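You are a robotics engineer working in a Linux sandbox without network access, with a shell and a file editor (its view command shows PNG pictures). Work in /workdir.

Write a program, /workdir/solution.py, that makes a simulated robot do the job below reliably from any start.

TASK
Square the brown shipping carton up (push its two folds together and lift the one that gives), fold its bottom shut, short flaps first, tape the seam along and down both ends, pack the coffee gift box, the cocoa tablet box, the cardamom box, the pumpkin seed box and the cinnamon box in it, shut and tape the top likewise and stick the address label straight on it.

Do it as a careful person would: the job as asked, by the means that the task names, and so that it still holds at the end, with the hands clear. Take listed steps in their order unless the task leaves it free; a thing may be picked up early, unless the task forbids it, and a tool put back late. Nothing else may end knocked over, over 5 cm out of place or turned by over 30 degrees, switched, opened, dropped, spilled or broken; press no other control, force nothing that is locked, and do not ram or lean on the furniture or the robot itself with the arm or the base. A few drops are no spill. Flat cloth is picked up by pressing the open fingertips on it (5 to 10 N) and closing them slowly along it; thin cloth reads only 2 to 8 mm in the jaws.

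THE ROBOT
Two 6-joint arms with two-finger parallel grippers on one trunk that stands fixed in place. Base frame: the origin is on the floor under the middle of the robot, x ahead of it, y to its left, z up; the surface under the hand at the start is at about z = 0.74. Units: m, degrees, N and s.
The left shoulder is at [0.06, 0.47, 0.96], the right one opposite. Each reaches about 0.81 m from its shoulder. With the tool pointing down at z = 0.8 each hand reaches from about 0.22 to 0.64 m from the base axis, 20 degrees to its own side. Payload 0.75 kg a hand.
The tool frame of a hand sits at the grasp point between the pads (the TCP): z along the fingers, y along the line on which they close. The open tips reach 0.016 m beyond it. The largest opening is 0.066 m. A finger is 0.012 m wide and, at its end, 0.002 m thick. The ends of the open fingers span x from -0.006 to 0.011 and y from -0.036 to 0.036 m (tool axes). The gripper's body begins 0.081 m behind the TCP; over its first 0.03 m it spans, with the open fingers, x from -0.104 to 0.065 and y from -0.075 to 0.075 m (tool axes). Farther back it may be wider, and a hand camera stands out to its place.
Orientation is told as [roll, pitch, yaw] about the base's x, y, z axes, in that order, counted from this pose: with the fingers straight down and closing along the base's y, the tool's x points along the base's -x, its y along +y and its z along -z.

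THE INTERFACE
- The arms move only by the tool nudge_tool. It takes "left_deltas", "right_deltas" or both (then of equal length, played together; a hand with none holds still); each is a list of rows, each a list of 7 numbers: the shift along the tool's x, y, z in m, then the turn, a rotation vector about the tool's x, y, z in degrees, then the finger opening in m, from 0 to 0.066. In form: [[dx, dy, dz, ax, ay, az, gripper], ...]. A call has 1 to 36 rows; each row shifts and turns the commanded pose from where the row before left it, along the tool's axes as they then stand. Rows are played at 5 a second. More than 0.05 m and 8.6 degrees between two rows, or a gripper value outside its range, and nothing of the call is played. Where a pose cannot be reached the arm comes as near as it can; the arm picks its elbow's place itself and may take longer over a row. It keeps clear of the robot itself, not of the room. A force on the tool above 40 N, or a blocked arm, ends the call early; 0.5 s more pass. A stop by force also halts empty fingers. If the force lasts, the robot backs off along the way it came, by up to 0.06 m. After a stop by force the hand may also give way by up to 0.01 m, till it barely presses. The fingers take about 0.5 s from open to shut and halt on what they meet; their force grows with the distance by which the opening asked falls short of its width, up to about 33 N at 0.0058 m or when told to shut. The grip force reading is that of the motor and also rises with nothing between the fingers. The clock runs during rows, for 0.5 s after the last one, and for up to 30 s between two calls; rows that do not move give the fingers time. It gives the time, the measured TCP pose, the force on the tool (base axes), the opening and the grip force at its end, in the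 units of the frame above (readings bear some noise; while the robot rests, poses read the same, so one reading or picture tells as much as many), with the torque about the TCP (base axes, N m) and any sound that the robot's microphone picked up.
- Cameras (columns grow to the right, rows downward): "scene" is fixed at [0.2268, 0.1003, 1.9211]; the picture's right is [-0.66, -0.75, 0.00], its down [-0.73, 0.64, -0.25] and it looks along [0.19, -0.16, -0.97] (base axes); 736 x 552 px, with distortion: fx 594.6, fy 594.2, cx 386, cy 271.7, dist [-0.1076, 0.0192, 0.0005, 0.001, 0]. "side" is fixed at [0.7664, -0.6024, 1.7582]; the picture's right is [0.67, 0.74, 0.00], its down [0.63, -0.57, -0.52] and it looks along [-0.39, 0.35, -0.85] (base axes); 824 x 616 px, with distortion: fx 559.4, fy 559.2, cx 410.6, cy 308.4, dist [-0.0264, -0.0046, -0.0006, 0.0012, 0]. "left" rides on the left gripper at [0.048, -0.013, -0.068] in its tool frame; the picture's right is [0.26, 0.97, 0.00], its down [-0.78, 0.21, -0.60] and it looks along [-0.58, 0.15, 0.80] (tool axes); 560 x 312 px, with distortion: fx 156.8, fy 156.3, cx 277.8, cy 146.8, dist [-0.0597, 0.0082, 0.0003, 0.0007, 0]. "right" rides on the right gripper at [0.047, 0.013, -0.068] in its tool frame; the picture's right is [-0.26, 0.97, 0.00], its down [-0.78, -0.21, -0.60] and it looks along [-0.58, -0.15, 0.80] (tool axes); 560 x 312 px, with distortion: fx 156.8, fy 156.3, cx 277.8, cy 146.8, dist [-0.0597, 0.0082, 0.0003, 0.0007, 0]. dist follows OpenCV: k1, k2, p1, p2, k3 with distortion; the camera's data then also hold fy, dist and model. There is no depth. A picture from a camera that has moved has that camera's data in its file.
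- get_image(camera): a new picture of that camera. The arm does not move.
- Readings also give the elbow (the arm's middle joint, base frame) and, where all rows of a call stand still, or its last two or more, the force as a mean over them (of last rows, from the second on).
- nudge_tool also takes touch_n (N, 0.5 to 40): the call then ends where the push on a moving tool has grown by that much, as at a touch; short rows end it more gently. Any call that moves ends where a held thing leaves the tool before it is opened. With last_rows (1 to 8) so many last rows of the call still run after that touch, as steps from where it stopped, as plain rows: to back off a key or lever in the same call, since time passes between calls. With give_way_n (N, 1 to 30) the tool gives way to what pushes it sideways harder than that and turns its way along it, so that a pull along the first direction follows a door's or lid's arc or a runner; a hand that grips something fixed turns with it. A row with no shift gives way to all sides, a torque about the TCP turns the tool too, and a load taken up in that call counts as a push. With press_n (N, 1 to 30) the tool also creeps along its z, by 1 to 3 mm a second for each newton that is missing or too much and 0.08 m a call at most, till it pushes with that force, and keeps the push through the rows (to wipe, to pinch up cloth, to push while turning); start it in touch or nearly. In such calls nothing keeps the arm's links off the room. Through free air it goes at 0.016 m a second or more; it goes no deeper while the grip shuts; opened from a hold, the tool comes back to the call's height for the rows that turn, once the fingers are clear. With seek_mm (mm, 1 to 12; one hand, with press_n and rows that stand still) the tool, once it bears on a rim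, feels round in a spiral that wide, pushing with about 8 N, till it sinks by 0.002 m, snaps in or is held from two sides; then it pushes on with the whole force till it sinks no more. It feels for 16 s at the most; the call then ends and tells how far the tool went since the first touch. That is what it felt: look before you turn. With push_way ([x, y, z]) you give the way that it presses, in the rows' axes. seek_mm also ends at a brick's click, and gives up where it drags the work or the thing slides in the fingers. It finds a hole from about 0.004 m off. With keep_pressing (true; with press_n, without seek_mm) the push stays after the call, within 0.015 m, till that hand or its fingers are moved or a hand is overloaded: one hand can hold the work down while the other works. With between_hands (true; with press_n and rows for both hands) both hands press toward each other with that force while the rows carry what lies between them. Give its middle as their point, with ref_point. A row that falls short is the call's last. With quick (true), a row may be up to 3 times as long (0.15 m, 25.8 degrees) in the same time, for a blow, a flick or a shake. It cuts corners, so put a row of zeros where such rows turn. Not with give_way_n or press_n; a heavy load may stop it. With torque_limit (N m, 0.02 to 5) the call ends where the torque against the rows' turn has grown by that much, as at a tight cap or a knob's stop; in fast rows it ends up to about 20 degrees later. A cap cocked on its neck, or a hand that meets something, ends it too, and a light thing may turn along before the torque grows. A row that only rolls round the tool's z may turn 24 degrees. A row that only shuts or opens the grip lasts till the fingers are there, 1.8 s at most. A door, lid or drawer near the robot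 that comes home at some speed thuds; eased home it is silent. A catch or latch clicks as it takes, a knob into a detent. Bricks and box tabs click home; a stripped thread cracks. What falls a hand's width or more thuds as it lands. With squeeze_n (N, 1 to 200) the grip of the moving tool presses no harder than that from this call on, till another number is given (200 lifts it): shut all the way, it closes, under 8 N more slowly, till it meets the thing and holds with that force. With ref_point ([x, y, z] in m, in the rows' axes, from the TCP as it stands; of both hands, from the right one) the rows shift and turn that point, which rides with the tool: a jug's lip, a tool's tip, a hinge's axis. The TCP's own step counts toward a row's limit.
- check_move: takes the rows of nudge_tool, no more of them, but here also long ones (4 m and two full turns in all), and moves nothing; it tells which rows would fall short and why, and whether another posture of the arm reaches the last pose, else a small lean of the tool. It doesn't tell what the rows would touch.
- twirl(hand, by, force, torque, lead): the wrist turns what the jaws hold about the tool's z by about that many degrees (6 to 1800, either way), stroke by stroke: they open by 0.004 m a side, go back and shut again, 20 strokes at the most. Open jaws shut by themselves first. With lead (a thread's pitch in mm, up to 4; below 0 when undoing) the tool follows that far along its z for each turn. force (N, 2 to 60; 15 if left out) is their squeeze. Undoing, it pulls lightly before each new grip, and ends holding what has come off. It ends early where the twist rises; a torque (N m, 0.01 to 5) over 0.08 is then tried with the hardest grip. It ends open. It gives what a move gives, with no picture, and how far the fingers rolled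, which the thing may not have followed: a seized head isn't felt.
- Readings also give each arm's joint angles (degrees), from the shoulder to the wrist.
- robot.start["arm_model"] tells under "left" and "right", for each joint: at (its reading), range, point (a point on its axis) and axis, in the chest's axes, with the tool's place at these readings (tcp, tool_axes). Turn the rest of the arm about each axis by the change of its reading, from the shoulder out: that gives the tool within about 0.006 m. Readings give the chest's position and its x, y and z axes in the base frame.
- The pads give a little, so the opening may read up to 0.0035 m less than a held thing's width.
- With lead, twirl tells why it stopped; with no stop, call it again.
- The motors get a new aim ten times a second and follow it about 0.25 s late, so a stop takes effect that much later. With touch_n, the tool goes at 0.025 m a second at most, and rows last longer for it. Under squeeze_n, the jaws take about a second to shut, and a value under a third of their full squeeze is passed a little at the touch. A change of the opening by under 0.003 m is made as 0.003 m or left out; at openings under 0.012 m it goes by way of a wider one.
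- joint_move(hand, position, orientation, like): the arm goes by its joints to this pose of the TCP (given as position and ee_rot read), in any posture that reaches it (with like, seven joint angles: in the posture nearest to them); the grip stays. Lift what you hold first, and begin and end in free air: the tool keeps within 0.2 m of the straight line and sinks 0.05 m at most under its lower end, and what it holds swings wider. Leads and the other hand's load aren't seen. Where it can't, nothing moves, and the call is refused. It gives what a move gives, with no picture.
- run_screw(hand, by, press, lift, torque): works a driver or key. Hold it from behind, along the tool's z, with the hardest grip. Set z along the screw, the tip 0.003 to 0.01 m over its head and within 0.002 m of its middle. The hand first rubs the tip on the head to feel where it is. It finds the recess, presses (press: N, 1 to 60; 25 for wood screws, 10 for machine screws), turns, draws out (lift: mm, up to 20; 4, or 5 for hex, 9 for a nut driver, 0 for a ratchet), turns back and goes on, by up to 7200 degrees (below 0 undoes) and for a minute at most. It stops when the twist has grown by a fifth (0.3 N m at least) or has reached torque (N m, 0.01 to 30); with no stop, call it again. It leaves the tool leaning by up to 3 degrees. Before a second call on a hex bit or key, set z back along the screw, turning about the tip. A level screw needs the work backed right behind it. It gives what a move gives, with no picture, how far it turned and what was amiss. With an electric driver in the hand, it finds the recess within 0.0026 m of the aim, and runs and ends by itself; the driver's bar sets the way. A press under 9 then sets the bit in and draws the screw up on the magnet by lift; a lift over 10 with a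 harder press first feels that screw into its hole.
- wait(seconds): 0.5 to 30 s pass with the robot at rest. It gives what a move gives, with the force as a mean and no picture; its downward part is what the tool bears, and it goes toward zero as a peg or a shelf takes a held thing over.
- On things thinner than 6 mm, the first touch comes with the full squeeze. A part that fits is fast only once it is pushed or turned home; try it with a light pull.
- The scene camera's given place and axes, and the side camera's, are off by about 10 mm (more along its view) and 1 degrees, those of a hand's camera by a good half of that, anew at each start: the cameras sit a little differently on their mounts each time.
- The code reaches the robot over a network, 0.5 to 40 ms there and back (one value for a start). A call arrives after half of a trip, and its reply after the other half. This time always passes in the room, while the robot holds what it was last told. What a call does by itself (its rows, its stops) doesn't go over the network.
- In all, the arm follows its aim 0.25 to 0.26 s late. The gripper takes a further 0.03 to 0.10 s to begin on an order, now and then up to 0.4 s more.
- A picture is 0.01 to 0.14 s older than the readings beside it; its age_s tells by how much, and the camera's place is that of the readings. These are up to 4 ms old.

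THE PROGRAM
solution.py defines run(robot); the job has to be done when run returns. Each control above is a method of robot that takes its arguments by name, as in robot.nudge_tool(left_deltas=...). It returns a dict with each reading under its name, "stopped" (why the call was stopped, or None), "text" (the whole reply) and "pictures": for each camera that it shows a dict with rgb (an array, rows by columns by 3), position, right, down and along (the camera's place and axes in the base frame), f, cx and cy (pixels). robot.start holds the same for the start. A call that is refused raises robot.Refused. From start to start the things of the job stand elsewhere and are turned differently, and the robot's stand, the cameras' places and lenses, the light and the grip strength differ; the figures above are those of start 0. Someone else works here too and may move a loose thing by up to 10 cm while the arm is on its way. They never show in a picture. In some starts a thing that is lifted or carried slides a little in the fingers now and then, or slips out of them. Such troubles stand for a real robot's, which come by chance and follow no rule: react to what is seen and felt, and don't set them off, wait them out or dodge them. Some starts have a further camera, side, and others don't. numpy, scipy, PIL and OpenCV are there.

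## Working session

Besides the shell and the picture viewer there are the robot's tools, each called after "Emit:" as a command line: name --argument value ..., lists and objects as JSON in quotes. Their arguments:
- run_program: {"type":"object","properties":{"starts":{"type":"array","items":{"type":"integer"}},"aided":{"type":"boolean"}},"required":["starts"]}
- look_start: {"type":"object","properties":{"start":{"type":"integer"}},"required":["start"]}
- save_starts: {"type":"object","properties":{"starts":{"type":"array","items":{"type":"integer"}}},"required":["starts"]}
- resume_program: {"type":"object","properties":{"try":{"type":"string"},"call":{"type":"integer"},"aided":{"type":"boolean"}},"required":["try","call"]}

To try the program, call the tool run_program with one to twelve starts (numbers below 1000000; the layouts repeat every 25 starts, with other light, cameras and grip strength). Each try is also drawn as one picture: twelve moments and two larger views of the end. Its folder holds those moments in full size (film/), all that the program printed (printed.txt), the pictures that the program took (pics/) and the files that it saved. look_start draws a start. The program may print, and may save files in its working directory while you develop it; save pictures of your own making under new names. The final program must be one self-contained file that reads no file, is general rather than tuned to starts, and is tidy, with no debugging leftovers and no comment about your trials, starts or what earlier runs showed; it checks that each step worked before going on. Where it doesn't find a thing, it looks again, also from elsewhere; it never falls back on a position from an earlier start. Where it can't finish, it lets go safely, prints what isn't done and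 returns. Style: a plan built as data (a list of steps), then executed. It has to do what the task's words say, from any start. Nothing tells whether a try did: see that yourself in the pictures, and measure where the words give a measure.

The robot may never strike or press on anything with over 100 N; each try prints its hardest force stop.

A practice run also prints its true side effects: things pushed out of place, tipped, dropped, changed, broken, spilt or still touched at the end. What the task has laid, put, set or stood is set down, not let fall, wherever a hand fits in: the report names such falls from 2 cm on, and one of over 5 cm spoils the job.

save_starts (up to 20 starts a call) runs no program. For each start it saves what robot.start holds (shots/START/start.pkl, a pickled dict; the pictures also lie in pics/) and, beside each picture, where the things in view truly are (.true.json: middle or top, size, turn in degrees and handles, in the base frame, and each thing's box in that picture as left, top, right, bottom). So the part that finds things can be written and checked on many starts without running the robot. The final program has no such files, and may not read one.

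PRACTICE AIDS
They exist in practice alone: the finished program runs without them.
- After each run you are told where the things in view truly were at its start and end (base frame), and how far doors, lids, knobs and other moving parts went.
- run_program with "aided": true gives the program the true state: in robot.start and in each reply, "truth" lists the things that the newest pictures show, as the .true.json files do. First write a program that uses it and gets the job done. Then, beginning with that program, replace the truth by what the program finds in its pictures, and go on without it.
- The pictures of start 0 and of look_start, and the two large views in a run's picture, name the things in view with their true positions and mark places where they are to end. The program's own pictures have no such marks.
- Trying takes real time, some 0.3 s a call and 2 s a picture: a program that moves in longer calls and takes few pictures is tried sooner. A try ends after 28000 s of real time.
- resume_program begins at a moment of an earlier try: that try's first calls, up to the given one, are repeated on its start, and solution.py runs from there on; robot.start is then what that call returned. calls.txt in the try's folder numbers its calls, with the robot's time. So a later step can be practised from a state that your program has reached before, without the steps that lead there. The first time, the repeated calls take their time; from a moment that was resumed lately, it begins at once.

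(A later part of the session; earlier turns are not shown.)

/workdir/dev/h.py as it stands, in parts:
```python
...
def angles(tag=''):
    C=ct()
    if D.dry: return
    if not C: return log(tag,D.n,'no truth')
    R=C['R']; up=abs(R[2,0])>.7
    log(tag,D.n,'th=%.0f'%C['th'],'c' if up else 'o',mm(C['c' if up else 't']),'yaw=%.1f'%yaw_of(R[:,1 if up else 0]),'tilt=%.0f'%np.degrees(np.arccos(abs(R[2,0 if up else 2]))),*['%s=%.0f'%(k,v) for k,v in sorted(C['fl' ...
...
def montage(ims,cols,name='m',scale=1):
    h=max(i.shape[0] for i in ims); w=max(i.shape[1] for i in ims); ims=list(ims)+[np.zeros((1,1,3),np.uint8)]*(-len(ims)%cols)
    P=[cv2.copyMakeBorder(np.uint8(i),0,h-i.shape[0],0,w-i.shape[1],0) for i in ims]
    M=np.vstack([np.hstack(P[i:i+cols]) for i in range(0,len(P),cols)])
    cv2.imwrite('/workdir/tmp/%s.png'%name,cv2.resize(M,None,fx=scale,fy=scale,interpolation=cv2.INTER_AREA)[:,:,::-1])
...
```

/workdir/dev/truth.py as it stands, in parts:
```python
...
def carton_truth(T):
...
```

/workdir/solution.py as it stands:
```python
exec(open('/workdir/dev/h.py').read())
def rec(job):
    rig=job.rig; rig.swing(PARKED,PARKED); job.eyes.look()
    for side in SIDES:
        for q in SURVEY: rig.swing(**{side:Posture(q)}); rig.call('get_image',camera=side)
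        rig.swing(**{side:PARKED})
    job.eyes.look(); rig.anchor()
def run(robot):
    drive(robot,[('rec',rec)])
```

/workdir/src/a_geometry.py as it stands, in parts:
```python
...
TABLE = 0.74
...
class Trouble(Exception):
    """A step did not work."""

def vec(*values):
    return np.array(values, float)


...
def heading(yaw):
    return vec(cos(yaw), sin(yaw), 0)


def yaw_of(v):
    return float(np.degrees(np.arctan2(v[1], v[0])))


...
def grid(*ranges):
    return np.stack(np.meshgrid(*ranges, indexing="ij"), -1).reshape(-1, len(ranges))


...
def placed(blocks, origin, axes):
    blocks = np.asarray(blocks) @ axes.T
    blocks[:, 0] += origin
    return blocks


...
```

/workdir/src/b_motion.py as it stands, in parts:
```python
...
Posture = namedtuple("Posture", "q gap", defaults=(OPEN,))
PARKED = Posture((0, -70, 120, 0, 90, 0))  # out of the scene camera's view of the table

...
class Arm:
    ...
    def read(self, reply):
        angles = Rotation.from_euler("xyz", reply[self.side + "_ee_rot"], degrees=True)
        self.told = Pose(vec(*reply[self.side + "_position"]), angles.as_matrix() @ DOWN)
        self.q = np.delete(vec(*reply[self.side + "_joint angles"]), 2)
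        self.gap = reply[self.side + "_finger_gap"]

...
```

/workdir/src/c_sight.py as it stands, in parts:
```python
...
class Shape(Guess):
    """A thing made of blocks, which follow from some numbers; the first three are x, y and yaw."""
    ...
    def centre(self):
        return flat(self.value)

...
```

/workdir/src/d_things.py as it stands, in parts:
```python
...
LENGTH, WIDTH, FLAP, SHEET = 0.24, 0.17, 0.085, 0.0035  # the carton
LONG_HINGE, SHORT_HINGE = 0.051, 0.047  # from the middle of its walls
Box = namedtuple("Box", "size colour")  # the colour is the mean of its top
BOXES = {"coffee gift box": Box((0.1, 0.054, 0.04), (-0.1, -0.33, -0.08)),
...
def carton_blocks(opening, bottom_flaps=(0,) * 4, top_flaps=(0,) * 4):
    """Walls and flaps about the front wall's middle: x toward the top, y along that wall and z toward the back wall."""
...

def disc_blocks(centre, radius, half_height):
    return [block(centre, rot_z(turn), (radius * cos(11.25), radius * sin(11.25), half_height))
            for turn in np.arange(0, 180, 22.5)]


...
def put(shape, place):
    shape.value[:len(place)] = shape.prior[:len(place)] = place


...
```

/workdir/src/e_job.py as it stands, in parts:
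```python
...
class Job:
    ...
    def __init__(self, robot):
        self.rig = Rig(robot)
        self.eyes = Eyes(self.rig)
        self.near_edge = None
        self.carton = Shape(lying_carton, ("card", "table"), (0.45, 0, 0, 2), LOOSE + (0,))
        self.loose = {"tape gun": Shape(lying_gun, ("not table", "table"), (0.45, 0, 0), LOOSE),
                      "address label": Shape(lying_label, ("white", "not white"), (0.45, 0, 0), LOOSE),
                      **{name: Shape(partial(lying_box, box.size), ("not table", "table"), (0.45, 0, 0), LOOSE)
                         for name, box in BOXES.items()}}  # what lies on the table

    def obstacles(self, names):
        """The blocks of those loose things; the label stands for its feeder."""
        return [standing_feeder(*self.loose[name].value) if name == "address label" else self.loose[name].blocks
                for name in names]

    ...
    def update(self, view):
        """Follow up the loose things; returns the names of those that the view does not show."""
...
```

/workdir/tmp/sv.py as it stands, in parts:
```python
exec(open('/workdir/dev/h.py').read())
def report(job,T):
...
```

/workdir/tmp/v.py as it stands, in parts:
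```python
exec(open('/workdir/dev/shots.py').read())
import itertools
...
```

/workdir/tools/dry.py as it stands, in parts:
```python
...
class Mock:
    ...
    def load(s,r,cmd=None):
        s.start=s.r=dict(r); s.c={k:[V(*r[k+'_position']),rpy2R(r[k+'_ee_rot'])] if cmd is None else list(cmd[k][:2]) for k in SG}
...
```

```bash
cd /workdir; for r in 026 029 032 034 037 038 039 040 041 042; do echo "=== $r"; grep -v '^import\|^sys.path\|^from\|^exec' runs/${r}_start0/solution.py; done; cat dev/geo.py | head -30; grep -n "def tip\|def aim\|def go" -A6 dev/core0.py | head -70
```

```text
=== 026
def run(robot):
    g=resumed2(robot,'022_start0',12); g.snap('side','a'); g.warn=False
    c,M=frame(g); RR=lambda l:M@aim([0,sd(l),-cd(l)],x=[0,-1,0]); op=.04
    RL=lambda l:M@aim([0,-sd(l),-cd(l)],x=[0,1,0])
    sh=lambda a:-.08*np.clip((a-25)/50,0,1)
    L=lambda a,s:tip(c+M@V(-.005,.122+s,.741),RL(np.clip(a-40,15,47)))
    A=lambda a,s,dz:tip(c+M@V(0,s-.12-.17*cd(a)-.008,.745+.17*sd(a)-dz),RR(0),op)
    for a in (35,45,55,65,75,85,90,95):
        g.go(left=L(a,sh(a)),right=A(a,sh(a),.005+.035*np.clip((a-35)/50,0,1)),v=.006,hold=1); g.angles('a%d'%a)
    g.show(); g.snap('side','top')
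    for a in (80,70,60,50,40,30):
        g.go(right=A(a,-.08,.03),v=.008,hold=1); g.angles('back%d'%a)
    p=g.cmd['left'][0]; q=g.cmd['right'][0]
    g.go(left=(p+V(0,.03,.02),None),right=(q+V(0,-.03,.01),None),v=.01); g.angles('off')
    g.go(left=(p+V(0,.07,.17),None),right=(q+V(0,-.06,.15),None)); g.angles('off'); g.mark('set')
    g.call('wait',seconds=30); g.angles('30s')
    g.snap('side','e')
=== 029
def run(robot):
    g=resumed2(robot,'026_start0',30); g.snap('side','a'); g.angles('s')
    C=carton_truth(g.truth); R,t,th=C['R'],C['t'],C['th']
    G0=V(-.136+.035,-.085,.0033+.17*sd(th)); E=V(.136,0,0)
    def P(b,pitch,gap,back=0,d=V(0,0,0)):
        z=V(cd(pitch),0,-sd(pitch)); Q=aim(z,x=[0,FL,0])
        return (t+R@(E+Ry(b)@(G0-E)-back*z)+d,R@Q,gap)
    FL=1
    for FL in (1,-1): g.log(FL,[ik('right',*P(b,p,0)[:2],V(0,0,0,0,90,0)).round(0) for b,p in((0,45),(45,45))])
    FL=-1
    g.go(left=(V(.35,.25,1.05),DOWN,.066),joint=True)
    g.go(right=P(0,45,.066,.06,V(0,0,.06)),joint=True)
    T=P(0,45,.066,.06); g.go(right=T,hold=1); settle(g,2,right=T); g.show()
    off=g.cmd['right'][0]-T[0]
    g.go(right=P(0,45,.066,0,off),v=.01,hold=1); g.angles('in'); g.show(); g.snap('right','in')
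    for b,gap in((10,.05),(20,.04),(30,.025),(40,0)):
        g.go(right=P(b,45,gap,0,off),v=.012,hold=1); g.angles('b%d'%b)
    g.go(right=(None,None),hold=3); g.show(); g.snap('side','b')
    for b in (55,70,80,90):
        g.go(right=P(b,b,0,0,off+V(-.22*(b-40)/50,.08*(b-40)/50,.02)),v=.015,w=4,hold=1); g.angles('b%d'%b)
    g.snap('side','c'); g.show(); g.mark('hang')
    g.go(right=(g.cmd['right'][0]+V(0,0,-.03),None),v=.005,hold=1); g.angles('down'); g.show(); g.mark('down')
=== 032
def run(robot):
    g=resumed2(robot,'029_start0',49); g.snap('side','a'); g.angles('s')
    p=g.cmd["right"][0]+V(.0,.02,0)
    g.go(right=(p,None),hold=1); g.go(right=(p+V(0,0,-.014),None),v=.004,hold=1); g.show(); g.angles('down')
    g.go(right=(None,None,.03),hold=2); g.go(right=(p+V(-.008,-.08,.045),None)); g.angles('free'); g.mark('stand')
    for top in (90,120,150):
        C=carton_truth(g.truth); K=corners(C); u=K['B']-K['C']; u[2]=0; a=yawof(u); c=V(*C['c'][:2],.89); op=.03
        def cup(th,back=0,up=0):
            r=diag(th)/2-op/2/np.tan(np.radians(th/2))+back+.004
            return dict(left=tip(c+r*hd(a)+V(0,0,up),lean(a+180,50),op),right=tip(c-r*hd(a)+V(0,0,up),lean(a,50),op))
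        th=C['th']; pen=op/2/np.tan(np.radians(th/2))
        g.go(**cup(th,pen+.02,.14 if top==90 else 0),joint=True); T=cup(th,pen+.015); g.go(**T,hold=1); settle(g,1,**T); g.show()
        for t in list(np.arange(th,top-10,20))+[top]:
            g.go(**cup(t,-.004),v=.008,hold=1); g.angles('  t%d'%t)
        g.show(); g.snap('side','top%d'%top); g.mark('top%d'%top)
        g.go(**cup(30,.05),v=.008,hold=2); g.angles('rel')
=== 034
def run(robot):
    g=resumed2(robot,'032_start0',54); g.snap('side','a'); g.angles('s')
    g.go(right=(g.cmd['right'][0]+V(0,-.03,.05),None)); c,psi,th=standing(g)
    def both(c,psi,th,z,gap,back=0):
        T=dict(left=shortpinch(c,psi,th,'left',z,gap,14,.01,-1),right=shortpinch(c,psi,th,'right',z,gap,25,-.01,-1))
        return T
    T=both(c,psi,th,1.05,.04)
    T['left']=(T['left'][0]+.03*hd(psi+th),T['left'][1],.04)
    g.log('DRY',[ik(k,*t[:2]) for k,t in T.items()])
    g.go(**T,joint=True,hold=1); g.snap('left','pre'); g.snap('right','pre'); g.snap('side','pre'); c,psi,th=standing(g); g.angles('pre')
    T=both(c,psi,th,1.033,.04); g.go(**T,hold=1); settle(g,1,**T); g.show()
    T=both(c,psi,th,.985,.04); g.go(**T,v=.01,hold=1); g.show()
    g.go(**both(c,psi,th,.985,0),hold=3); g.angles('pinch'); g.show()
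    c1=V(.42,-.06,0)
    for u,p,t in((.2,90,60),(.4,95,90),(.6,100,115),(.8,103,132),(.9,120,110),(1,140,90)):
        g.go(**both(c+(c1-c)*u,p,t,1.0,0),v=.012,w=5,hold=1); g.angles('  t%d'%t)
    g.show()
    g.go(**both(c1,140,90,.98,0),v=.005,hold=1); g.go(**both(c1,140,90,.98,.03),hold=2); g.angles('rel'); g.show(); g.mark('square'); g.snap('side','sq')
=== 037
def run(robot):
    g=resumed2(robot,'034_start0',64); g.snap('side','a'); g.angles('s')
    c,psi,th=standing(g)
    both=lambda c,psi,th,z,gap:dict(left=shortpinch(c,psi,th,'left',z,gap,14,.01,-1),right=shortpinch(c,psi,th,'right',z,gap,25,-.01,-1))
    c1=V(.41,-.015,0)
    g.go(**seq([both(c+(c1-c)*u,p,t,1.0,0) for u,p,t in((.5,88,60),(1,92,90),(1,85,120),(1,80,143))]),v=.012,w=5,hold=2); g.angles('over')
    g.go(**both(c1,92,92,1.0,0),w=5,hold=1); g.angles('back')
    g.go(**both(c1,92,92,.98,0),v=.005,hold=1); g.go(**both(c1,92,92,.98,.03),hold=2); g.angles('rel')
    g.go(**{k:(g.cmd[k][0]-.07*g.cmd[k][1][:,2],None) for k in SG}); g.mark('square')
    c,psi,th=standing(g,c1,92,90)
    def S(a,r,off=0,dz=0):
        pitch=np.interp(a,[0,30,90],[55,55,85])
        return dict(left=push(c,psi,.12,.923,a,r,pitch,off,dz),right=push(c,psi+180,.12,.923,a,r,pitch,off,dz))
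    T=S(0,.06,.04,.06); g.log('DRY',[ik(k,*t[:2]).round(0) for k,t in T.items()])
    g.go(**T,joint=True); T=S(0,.06,.015); g.go(**T,hold=1); settle(g,1,**T); g.show(); g.mark('pre')
    for a in (0,15,30,45,60,75,90):
        g.go(**S(a,.06),v=.006,hold=1); g.angles('a%d'%a)
        if a in(15,45,90): g.snap('side','a%d'%a); g.show()
    g.mark('s90')
    g.go(**seq([S(a,.06) for a in np.linspace(90,25,5)]),v=.012,hold=2); g.angles('  rel')
=== 038
def run(robot):
    g=resumed2(robot,'037_start0',70); g.snap('side','a'); g.angles('s')
    c,psi,th=standing(g)
    S=lambda a,r,*x:straddle(c,psi,th,.923,a,r,*x)
    T=S(0,.06,.04,.06); g.log('DRY',[ik(k,*t[:2]).round(0) for k,t in T.items()])
    g.go(**T,joint=True); T=S(0,.065,.02); g.go(**T,hold=1); settle(g,1,**T); g.show(); g.mark('pre')
    for a in (0,15,30,45,60,75,88):
        g.go(**S(a,.065),v=.006,hold=1); g.angles('a%d'%a)
        if a in(15,45,88): g.snap('side','a%d'%a)
        g.log('     e',[((g.p(k)-g.cmd[k][0])*1000).round(0) for k in SG],[g.F(k).round(0) for k in SG])
    g.mark('s90')
    g.go(**seq([S(a,.065) for a in np.linspace(90,15,5)]),v=.012,hold=2); g.angles('  rel')
=== 039
def run(robot):
    g=resumed2(robot,'038_start0',85); g.snap('side','a'); g.angles('s')
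    c,psi,th=standing(g)
    g.go(**{k:(g.cmd[k][0]+V(0,-.03*SG[k],.06),None) for k in SG})
    D=lambda *x,**k:deep(c,psi,.923,*x,**k)
    T=D(30,.06,.01,.06,pitch=65); g.log('DRY',[ik(k,*t[:2]).round(0) for k,t in T.items()])
    g.go(**T,joint=True); T=D(35,.06,.012,pitch=70); g.go(**T,hold=1); settle(g,1,**T); g.mark('pre')
    for a,r,p in ((50,.06,72),(70,.06,78),(90,.055,82),(110,.05,84),(130,.045,86),(145,.04,86)):
        g.go(**D(a,r,pitch=p),v=.006,hold=1); g.angles('a%d'%a); err(g)
    g.snap('side','deep')
    g.go(**seq([D(a,.05) for a in(110,80,50)]),v=.012,hold=2); g.angles('  rel')
    g.go(**D(30,.06,.01,.06,pitch=65)); g.mark('short')
    c,psi,th=standing(g); L=lambda *x:longs(c,psi,.927,*x)
    g.go(**{k:(t[0]-.08*t[1][:,2],t[1],0) for k,t in L(0,.065,.015).items()},joint=True); T=L(0,.065,.015); g.go(**T,hold=1); settle(g,1,**T); g.mark('pre')
    for a in (0,15,30,45,60,75,90,97):
        g.go(**L(a,.062),v=.006,hold=1); g.angles('L%d'%a); err(g)
        if a in(30,97): g.snap('side','a%d'%a)
    g.mark('long')
=== 040
def run(robot):
    g=resumed2(robot,'039_start0',99); g.snap('side','a'); g.angles('s')
    c,psi,th=standing(g)
    D=lambda *x,**k:deep(c,psi,.923,*x,**k)
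    g.go(**seq([D(a,r,pitch=p) for a,r,p in((70,.06,78),(90,.055,82),(110,.05,86))]),v=.012)
    for a,r,p in ((140,.045,92),(160,.045,98),(175,.045,103),(190,.045,104)):
        g.go(**D(a,r,pitch=p),v=.006,hold=1); g.angles('a%d'%a); err(g); g.log('DRY gap',hands_gap(g.cmd['left'],g.cmd['right']))
    g.snap('side','deep')
    g.go(**seq([D(a,.05,pitch=p) for a,p in((140,92),(110,86),(80,82),(50,75))]),v=.012,hold=2); g.angles('  rel')
    g.go(**D(30,.06,.01,.06,pitch=65)); g.mark('short')
    c,psi,th=standing(g); L=lambda *x:longs(c,psi,.927,*x)
    g.go(**{k:(t[0]-.08*t[1][:,2],t[1],0) for k,t in L(0,.065,.015).items()},joint=True); T=L(0,.065,.015); g.go(**T,hold=1); settle(g,1,**T); g.mark('pre')
    for a in (0,15,30,45,60,75,90,97):
        g.go(**L(a,.062),v=.006,hold=1); g.angles('L%d'%a); err(g)
        if a in(30,97): g.snap('side','a%d'%a)
        if np.linalg.norm(g.p('left')-g.cmd['left'][0])>.035: break
    g.mark('long')
=== 041
def run(robot):
    g=resumed2(robot,'040_start0',108); g.snap('side','a'); g.angles('s')
    c,psi,th=standing(g)
    T=longpinch(c,psi,.99,.04,.07); U={k:(t[0]-.07*t[1][:,2],t[1],.04) for k,t in T.items()}
    g.log('DRY',[ik(k,*t[:2]).round(0) for k,t in U.items()])
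    g.go(**U,joint=True,hold=1); settle(g,1,**U); g.go(**T,v=.01,hold=1); g.go(**longpinch(c,psi,.99,0,.07),hold=3); g.show()
    c1=V(.425,-.05,0)
    g.go(**seq([longpinch(c+(c1-c)*u,psi+(140-psi)*u,1.005,0,.07) for u in(0,.25,.5,.75,1)]),v=.012,w=5,hold=1)
    g.go(**longpinch(c1,140,.982,0,.07),v=.005,hold=1); T=longpinch(c1,140,.982,.03,.07); g.go(**T,hold=2); g.angles('turned')
    g.go(**{k:(t[0]-.08*t[1][:,2],None) for k,t in T.items()}); g.mark('turned')
    c,psi,th=standing(g,c1,140,90); L=lambda *x:longs2(c,psi,.927,*x)
    T=L(0,.065,.03,.06); g.log('DRY',[ik(k,*t[:2]).round(0) for k,t in T.items()])
    g.go(**T,joint=True); T=L(0,.065,.015); g.go(**T,hold=1); settle(g,1,**T); g.mark('pre')
    for a in (0,15,30,45,60,75,90,100):
        g.go(**L(a,.062),v=.006,hold=1); g.angles('L%d'%a); err(g)
        if a in(30,100): g.snap('side','a%d'%a)
        if np.linalg.norm(g.p('left')-g.cmd['left'][0])>.035: break
    g.mark('long'); g.log('DRY gap',hands_gap(g.cmd['left'],g.cmd['right']))
=== 042
def run(robot):
    g=resumed2(robot,'041_start0',130); g.snap('side','a'); g.angles('s')
    c,psi,th=standing(g); t=hd(psi); n=hd(psi-90)
    g.go(right=tip(c-.045*n-.035*t+.912*Z,lean(psi-90,60),0),left=seamhold(c,psi,.912,.02,0,.02,out=14),v=.006,hold=1); g.angles('slide'); err(g)
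    g.go(left=seamhold(c,psi,.922,.04,.05,.0,out=14),v=.006,hold=3); g.angles('open'); err(g)
    g.go(left=seamhold(c,psi,.912,.05,.05,-.004,out=0),v=.006,hold=1); g.angles('level'); err(g)
    g.go(right=tip(c-.09*n-.05*t+1.03*Z,lean(psi-90,60),0),v=.015,hold=1); g.angles('free'); err(g); g.mark('held'); g.snap('side','held')
    g.go(right=(V(.40,-.42,.98),DOWN,.05),joint=True); g.snap('side','b')
    pickgun(g,40); g.go(right=(g.cmd['right'][0]+.08*Z,None)); g.mark('gun')
    T=gpose(c-.19*t+.90*Z,psi,90); g.log('DRY',ik('right',*T[:2]).round(0),g.q('right'))
    g.go(right=T,joint=True,v=.015,w=5,hold=1); settle(g,1,right=T); gun(g,'pre'); g.mark('pre'); g.snap('side','pre'); g.snap('right','pre'); g.snap('left','pre')
"""clearance checks for designing poses"""
from core0 import *
def boxpts(x0,x1,y0,y1,z0,z1,h=.012):
    a=[np.linspace(u,v,max(2,int((v-u)/h)+2)) for u,v in((x0,x1),(y0,y1),(z0,z1))]
    G=np.stack(np.meshgrid(*a,indexing='ij'),-1); m=np.ones(G.shape[:3],bool); m[1:-1,1:-1,1:-1]=0; return G[m]
def hand_parts(side,g):
    s=SG[side]; F=[]
    for z in np.arange(.016,-.082,-.008):
        w=min(.029,.006+(.016-z)*.33); o=min(.027,.002+(.016-z)*.4)
        F+=[(x,k*(g/2+y),z) for x in(-w,0,w) for y in(0,o) for k in(-1,1)]
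    F=np.array(F)
    return dict(tip=F[F[:,2]>-.012],finger=F[F[:,2]<=-.012],rail=boxpts(-.025,.025,-.075,.075,-.107,-.081),motor=boxpts(-.045,.03,-.027,.027,-.225,-.1),
      d405=boxpts(-.113,-.04,-.023,.023,-.145,-.098),cam=boxpts(.03,.065,min(0,.03*s),max(0,.03*s),-.1,-.075))
def arm_pts(side,q):
    s=SG[side]; A=Rz(s*q[0]); F=A@Ry(q[1]+q[2]); e=SH[side]+A@Ry(q[1])@V(.06,0,.3); w=e+.3*F[:,2]
    return np.r_[np.linspace(SH[side],e,16),np.linspace(e,w,20)]
def panels(R,t,th,fl={}):
    """name -> (centre, axes(3x3 cols), half sizes)"""
    d=V(0,-cd(th),sd(th)); X=V(1,0,0); Y=V(0,1,0); A=V(0,-.12,.0015); B=V(0,.12,.0015); P={}
    for n,c,e,h,hh in(('f',V(0,0,.0015),Y,.12,.051),('b',V(0,0,.0015)+.17*d,-Y,.12,.051),('r',A+.085*d,-d,.085,.047),('l',B+.085*d,d,.085,.047)):
        nin=np.cross(X,e); P[n]=(t+R@c,R@np.c_[X,e,nin],V(hh,h,.002))
        for m,s in(('b',-1),('t',1)):
            a=fl.get(n+m,0); u=s*X*cd(a)+nin*sd(a)
            P[n+m]=(t+R@(c+s*hh*X+.0425*u),R@np.c_[u,e,np.cross(u,e)],V(.0425,h-.002,.002))
    return P
def boxdist(X,b):
    d=np.abs((X-b[0])@b[1])-b[2]; return np.linalg.norm(np.maximum(d,0),axis=1)+np.minimum(d.max(1),0)
FIX={'table':(V(.65,0,.70),np.eye(3),V(.43,1,.04)),'plate':(V(-.1,0,.80),np.eye(3),V(.27,.7,.03))}
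def clear(side,pose,B,lim=.012,skip=('tip',),q=None):
    p,R,g=pose; out=[]; B={**B,**FIX}
16:def aim(z,y=None,x=None):
17-    z=unit(z)
18-    if y is not None:
19-        y=unit(np.asarray(y,float)-z*(z@y)); return np.c_[np.cross(y,z),y,z]
20-    x=unit(np.asarray(x,float)-z*(z@x)); return np.c_[x,np.cross(z,x),z]
21-SG={'left':-1,'right':1}
22-SH={'left':V(.06,.47,.96),'right':V(.06,-.47,.96)}
--
102:    def go(s,left=None,right=None,v=0.03,w=7,hold=0,joint=False,**kw):
103-        """targets: (p,R,g) or list of them; None keeps that part"""
104-        T={k:(t if isinstance(t,list) else [t]) for k,t in(('left',left),('right',right)) if t is not None}
105-        paths={k:[] for k in T}; cur={k:list(s.cmd[k]) for k in T}; qq={k:s.q(k) for k in T}
106-        for j in range(max(len(t) for t in T.values())):
107-            seg={}
108-            for k,t in T.items():
--
149:def tip(p,R,g=None): return (V(*p)-.016*R[:,2],R,g)
150-def sd(a): return np.sin(np.radians(a))
151-def cd(a): return np.cos(np.radians(a))
152-def load(f):
153-    o=[]; f=open(f,'rb')
154-    try:
155-        while 1: o.append(pickle.load(f))
```

```bash
cd /workdir; for r in 051 055 057; do echo "=== $r"; grep -v '^import\|^sys.path\|^from\|^exec' runs/${r}_start0/solution.py; done; cat tools/dry.py; cat dev/shots.py
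```

```text
=== 051
def run(robot):
    g=Lab(robot,'042_start0',135); g.anchor('right'); g.move(right=Pose(vec(.36,-.3,1.05),DOWN),by_joints=True); g.snap('side','a'); T=Tape(g)
    pickgun(g); g.mark('gun')
    g.move(right=gpose(T.c-.18*T.t+.93*Z,T.psi,85),step=.015); rep(g,'near'); g.settle('right'); log('trim',g.right.trim.round(1)); g.mark('near'); g.snap('side','near')
=== 055
def run(robot):
    g=Lab(robot,'051_start0',163); T=Tape(g); c,psi,t,n=T.c,T.psi,T.t,T.n; g.mem['tw']=6
    g.left.goal=Pose(g.left.p-.025*Z,g.left.R,.05); g.left.goal_q=g.left.joints_for(g.left.goal); g.left.trim=np.zeros(6)
    g.move(left=seamhold(c,psi,.90,.0,.05,back=48),step=.004,turn=2); log('left',mm(T.M@(g.left.tips-c))); g.angles()
    T.cal(-.17,.885,85); T.cal(-.16,.885,85); g.mark('cal')
    E=.142; S=.949
    for x in((-E,.885,84,-5,0),(-E,.925,82,-5,-2),(-.136,.943,80,-4.5,3),(-.122,S,78,-3,6),(-.09,S,76,-3,6)): press(T,*x); g.angles('   ') if 0 else None
    g.angles(); g.mark('top'); g.snap('side','top')
    g.move(left=seamhold(c,psi,.965,.02,.05,0,back=48),step=.008); g.anchor('left')
    H=lambda z:tips_at(c+.066*n+.02*t+z*Z,aim(-Z-.75*n-.7*t,y=n),0)
    g.move(left=[seamhold(c,psi,.965,.02,0,.066,back=45,out=30),H(.965)]); g.move(left=H(.908),step=.008); g.mark('side'); log('DRY',g.left.reach(g.left.goal),mm(g.left.lag))
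    for x in((-.04,S,66,-3,6),(.02,S,52,-3,5),(.08,S,38,-3,5),(.115,S,30,-3,5)): press(T,*x)
    g.angles(); g.mark('end')
    for x in((.132,S-.002,28,-2,4),(.146,.935,28,0,3),(E,.92,28,3,3),(E,.90,28,5,3),(E,.88,28,5,3)): press(T,*x)
    g.angles(); g.mark('down'); g.snap('side','down')
    for al in (36,44,52,60): press(T,E,.88,al,5,3,'cut')
    T.go(.17,.88,60); T.go(.17,.97,60,step=.01); g.snap('side','off')
    g.move(left=H(1.0)); g.snap('scene','off')
=== 057
def run(robot):
    g=Lab(robot,'055_start0',187); T=Tape(g); c,psi,t,n=T.c,T.psi,T.t,T.n
    E=.142
    for a,z,al,F in ((E,.897,30,5),(E,.897,40,5),(E,.897,50,5),(E,.897,60,5),(E,.897,70,5),(E,.897,80,5),(E,.897,90,5),(E+.01,.897,98,3),(E+.025,.89,90,0),(E+.03,.875,75,0),(E+.02,.86,55,0),(E+.015,.84,45,0),(E+.02,.82,45,0)):
        press(T,a,z,al,F,0,'cut')
        if 'snap' in g.sounds: break
    g.mark('cut'); g.snap('side','cut')
    T.go(.19,z,60); T.go(.19,.99,60,step=.01); g.snap('side','off')
"""kinematic dry run of solution.py (world frozen): catches reach errors"""
import warnings; warnings.simplefilter('ignore')
import sys,os,runpy,pickle,glob,shutil; sys.path.insert(0,'/workdir/dev')
from core0 import *
class Mock:
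    class Refused(Exception): pass
    def __init__(s): s.load(pickle.load(open('/workdir/shots/%s/start.pkl'%(sys.argv[1] if len(sys.argv)>1 else 0),'rb'))); s.start['truth']=json.load(open('/workdir/shots/%s/pics/000_side.true.json'%(sys.argv[1] if len(sys.argv)>1 else 0)))['things']
    def load(s,r,cmd=None):
        s.start=s.r=dict(r); s.c={k:[V(*r[k+'_position']),rpy2R(r[k+'_ee_rot'])] if cmd is None else list(cmd[k][:2]) for k in SG}
    def dry(s,run,call,D):
        c=[d for d in D if d[1].get('n',0)<=call and 'truth' in d[1]]
        if c: s.load(c[-1][1],c[-1][0] if 'arms' not in c[-1][0] else {k:v['sent'] for k,v in c[-1][0]['arms'].items()})
        else:
            P,T,r=pickle.load(open(os.environ['IM'],'rb')); r['truth']=list(T.values()); s.load(r,[d for d in D if d[1]['time_s']<=r['time_s']+.05][-1][0])
    def out(s,**k):
        r=dict(s.r,stopped=None,text='',**k)
        for k in SG:
            q=ik(k,*s.c[k],np.delete(V(*s.r[k+'_joint angles']),2))
            r[k+'_position']=list(s.c[k][0]); r[k+'_ee_rot']=list(R2rpy(s.c[k][1]))
            if q is not None: r[k+'_joint angles']=list(np.insert(q,2,0))
        s.r=r; return r
    def nudge_tool(s,**kw):
        for k in SG:
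            for d in kw.get(k+'_deltas',[]):
                assert np.linalg.norm(d[:3])<=.05 and np.linalg.norm(d[3:6])<=8.6,d
                p,R=s.c[k]; s.c[k]=[p+R@V(*d[:3]),R@vr(d[3:6])]; s.out()
        return s.out()
    def joint_move(s,hand,position,orientation,like=None):
        s.c[hand]=[V(*position),rpy2R(orientation)]
        if like is not None: s.r[hand+'_joint angles']=like
        return s.out()
    def get_image(s,camera): return s.out(pictures={camera:{'rgb':np.zeros((4,4,3),np.uint8)}})
    def wait(s,seconds): return s.out()
shutil.rmtree('/workdir/tmp/dry',ignore_errors=True); os.makedirs('/workdir/tmp/dry'); os.chdir('/workdir/tmp/dry')
try: runpy.run_path('/workdir/solution.py')['run'](Mock()); print('dry ok')
except Exception as e:
    import traceback; print([ (f.lineno,f.name) for f in traceback.extract_tb(e.__traceback__)[1:]],repr(e))
os.system("grep -E 'warn|DRY' log.txt | cut -c1-160 | head -%s"%os.environ.get('N',12))
exec(open('/workdir/dev/lab.py').read())
import json
def shot(s):
    r=pickle.load(open('/workdir/shots/%d/start.pkl'%s,'rb')); T={}
    for f in glob.glob('/workdir/shots/%d/pics/*.true.json'%s):
        for t in json.load(open(f))['things']: T[t['name'].replace('brown shipping ','')]=t
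    return r,T
def montage(ims,cols,name='m',scale=1):
    h=max(i.shape[0] for i in ims); w=max(i.shape[1] for i in ims); ims=list(ims)+[np.zeros((1,1,3),np.uint8)]*(-len(ims)%cols)
    P=[cv2.copyMakeBorder(np.uint8(i),0,h-i.shape[0],0,w-i.shape[1],0) for i in ims]
    M=np.vstack([np.hstack(P[i:i+cols]) for i in range(0,len(P),cols)])
    cv2.imwrite('/workdir/tmp/%s.png'%name,cv2.resize(M,None,fx=scale,fy=scale,interpolation=cv2.INTER_AREA)[:,:,::-1])
class Still:
    def __init__(s,r): s.start=r
def draw(V,S,k=1):
    im=cv2.resize(np.uint8(V.rgb),None,fx=k,fy=k,interpolation=cv2.INTER_CUBIC); V.place()
    for sh in S:
        e=Sighting(V,sh,3)
        if not len(e.found): continue
        ok=np.zeros(len(e.found),bool); ok[e.found]=np.abs(e.misses())<1.2
        for p,o in zip(V.project(e.points()),ok): cv2.circle(im,tuple(((p+.5)*k).astype(int)),int(k>1),(0,255,0) if o else (255,0,255),-1)
    return im
```

View /workdir/start0/pics/000_scene.png

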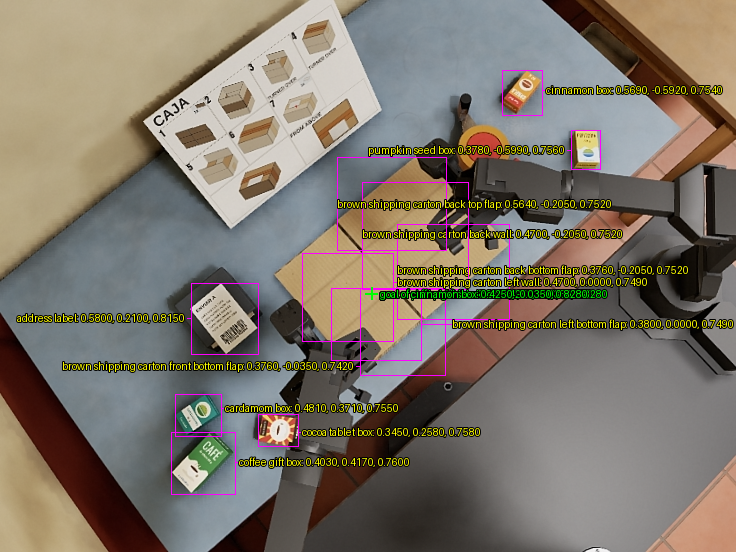

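```bash
cd /workdir; python - <<'E'
import re
p='src/b_motion.py'; s=open(p).read()
s=s.replace("PARKED = Posture((0, -70, 120, 0, 90, 0))","PARKED = Posture((-55, -40, 120, 0, 90, 0))")
open(p,'w').write(s)
p='src/a_geometry.py'; s=open(p).read()
s=s.replace('''def vec(*values):''','''def require(condition, complaint):
    if not condition:
        raise Trouble(complaint)


def vec(*values):''')
open(p,'w').write(s)
p='src/d_things.py'; s=open(p).read()
s=s.replace('''def disc_blocks(''','''def standing_carton(level, x, y, yaw, opening, *upper_flaps):
    """The carton with the middle of its walls at that level."""
    along, across = heading(yaw), heading(yaw - 90)
    front = vec(x, y, level) - WIDTH / 2 * heading(yaw + opening - 180)
    return placed(carton_blocks(opening, upper_flaps, (0 if level == ON_FLAPS else 90,) * 4), front,
                  np.column_stack([-Z, along, across]))


class Site(namedtuple("Site", "centre yaw level opening", defaults=(90,))):
    """Where the carton stands; 'along' runs with its seam and 'across' toward its back wall."""
    along = property(lambda self: heading(self.yaw))
    across = property(lambda self: heading(self.yaw + self.opening - 180))

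    def at(self, along, across, up):
        return self.centre + along * self.along + across * self.across + (self.level + up) * Z

    def shape(self, flaps, doubt=(0.02, 0.02, 6, 3, 4, 4, 4, 4)):
        """The carton there, with its upper flaps (front, back, right, left) folded in by these angles."""
        return Shape(partial(standing_carton, self.level), ("card", "table"),
                     (*self.centre[:2], self.yaw, self.opening, *flaps), doubt)


def clearance(blocks, obstacles):
    """How far apart two sets of blocks are when seen from above; negative if they overlap."""
    ways = np.array([heading(yaw) for yaw in range(0, 360, 10)]).T
    own, *others = (((part[:, 0] @ ways) + np.abs(part[:, 1:] @ ways).sum(1)).max(0) for part in (blocks, *obstacles))
    return min((-(own + np.roll(other, 18)).min() for other in others), default=1)


def disc_blocks(''')
s=s.replace('''Box = namedtuple(''','''ON_FLAPS, ON_BOTTOM = TABLE + LONG_HINGE + FLAP, TABLE + LONG_HINGE + SHEET / 2  # levels of that middle
Box = namedtuple(''')
open(p,'w').write(s)
E
cat > dev/shots.py <<'E'
exec(open('/workdir/dev/h.py').read())
def shot(s):
    r=pickle.load(open('/workdir/shots/%d/start.pkl'%s,'rb')); T={}
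    for f in glob.glob('/workdir/shots/%d/pics/*.true.json'%s):
        for t in json.load(open(f))['things']: T[t['name'].replace('brown shipping ','')]=t
    return r,T
def layout(s):
    T={}
    for k in range(s%25,80,25): T.update(shot(k)[1])
    return T
def furnish(job,T):
    C=carton_truth(T); put(job.carton,(*C['t'][:2],yaw_of(C['R'][:,0])))
    for n,sh in job.loose.items():
        t=T.get(n) or T.get('red '+n)
        if not t: put(sh,(.9,.9,0)); continue
        p=t['handles'][0] if 'gun' in n else t['centre']
        put(sh,(p[0],p[1],t['yaw']+(0 if 'gun' in n else 90)))
    job.near_edge=.28
class Still:
    def __init__(s,r): s.start=r
E
cat > tmp/lay.py <<'E'
exec(open('/workdir/dev/shots.py').read())
ims=[]
for s in range(25):
    T=layout(s); job=Job(Still(shot(s)[0])); furnish(job,T)
    im=np.full((150,310,3),255,np.uint8); px=lambda p:np.int32(np.c_[155-p[:,1]*220,150-(p[:,0]-.15)*220])
    def dr(B,col):
        for b in B:
            P=b[0]+grid([-1,1],[-1,1],[-1,1])@b[1:]; cv2.polylines(im,[cv2.convexHull(px(P))],True,col)
    dr(job.carton.blocks,(160,110,40))
    for n,B in zip(job.loose,job.obstacles(job.loose)): dr(B,(200,0,0) if 'gun' in n else (0,0,0) if 'label' in n else (0,0,220))
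    dr(job.loose['address label'].blocks,(0,160,0))
    dr(Site(vec(.42,-.03,0),157,ON_FLAPS).shape((0,)*4).blocks,(255,0,255))
    cv2.putText(im,str(s),(2,14),0,.5,(0,0,0)); cv2.rectangle(im,(0,0),(309,149),(150,150,150)); ims.append(im)
    if s<3: print(T['address label'])
montage(ims,5)
E
python tmp/lay.py
```

```text
{'name': 'address label', 'centre': [0.58, 0.21, 0.815], 'size': [0.076, 0.114, 0.0], 'yaw': -90.0, 'tilt': 0, 'foot_top_z': [0.814, 0.816], 'box': [266, 163, 305, 195]}
{'name': 'address label', 'centre': [0.705, 0.259, 0.815], 'size': [0.076, 0.114, 0.0], 'yaw': -93.0, 'tilt': 0, 'foot_top_z': [0.814, 0.816], 'box': [249, 193, 288, 220]}
{'name': 'address label', 'centre': [0.55, 0.378, 0.815], 'size': [0.076, 0.114, 0.0], 'yaw': -71.0, 'tilt': 0, 'foot_top_z': [0.814, 0.816], 'box': [261, 104, 309, 160]}
```

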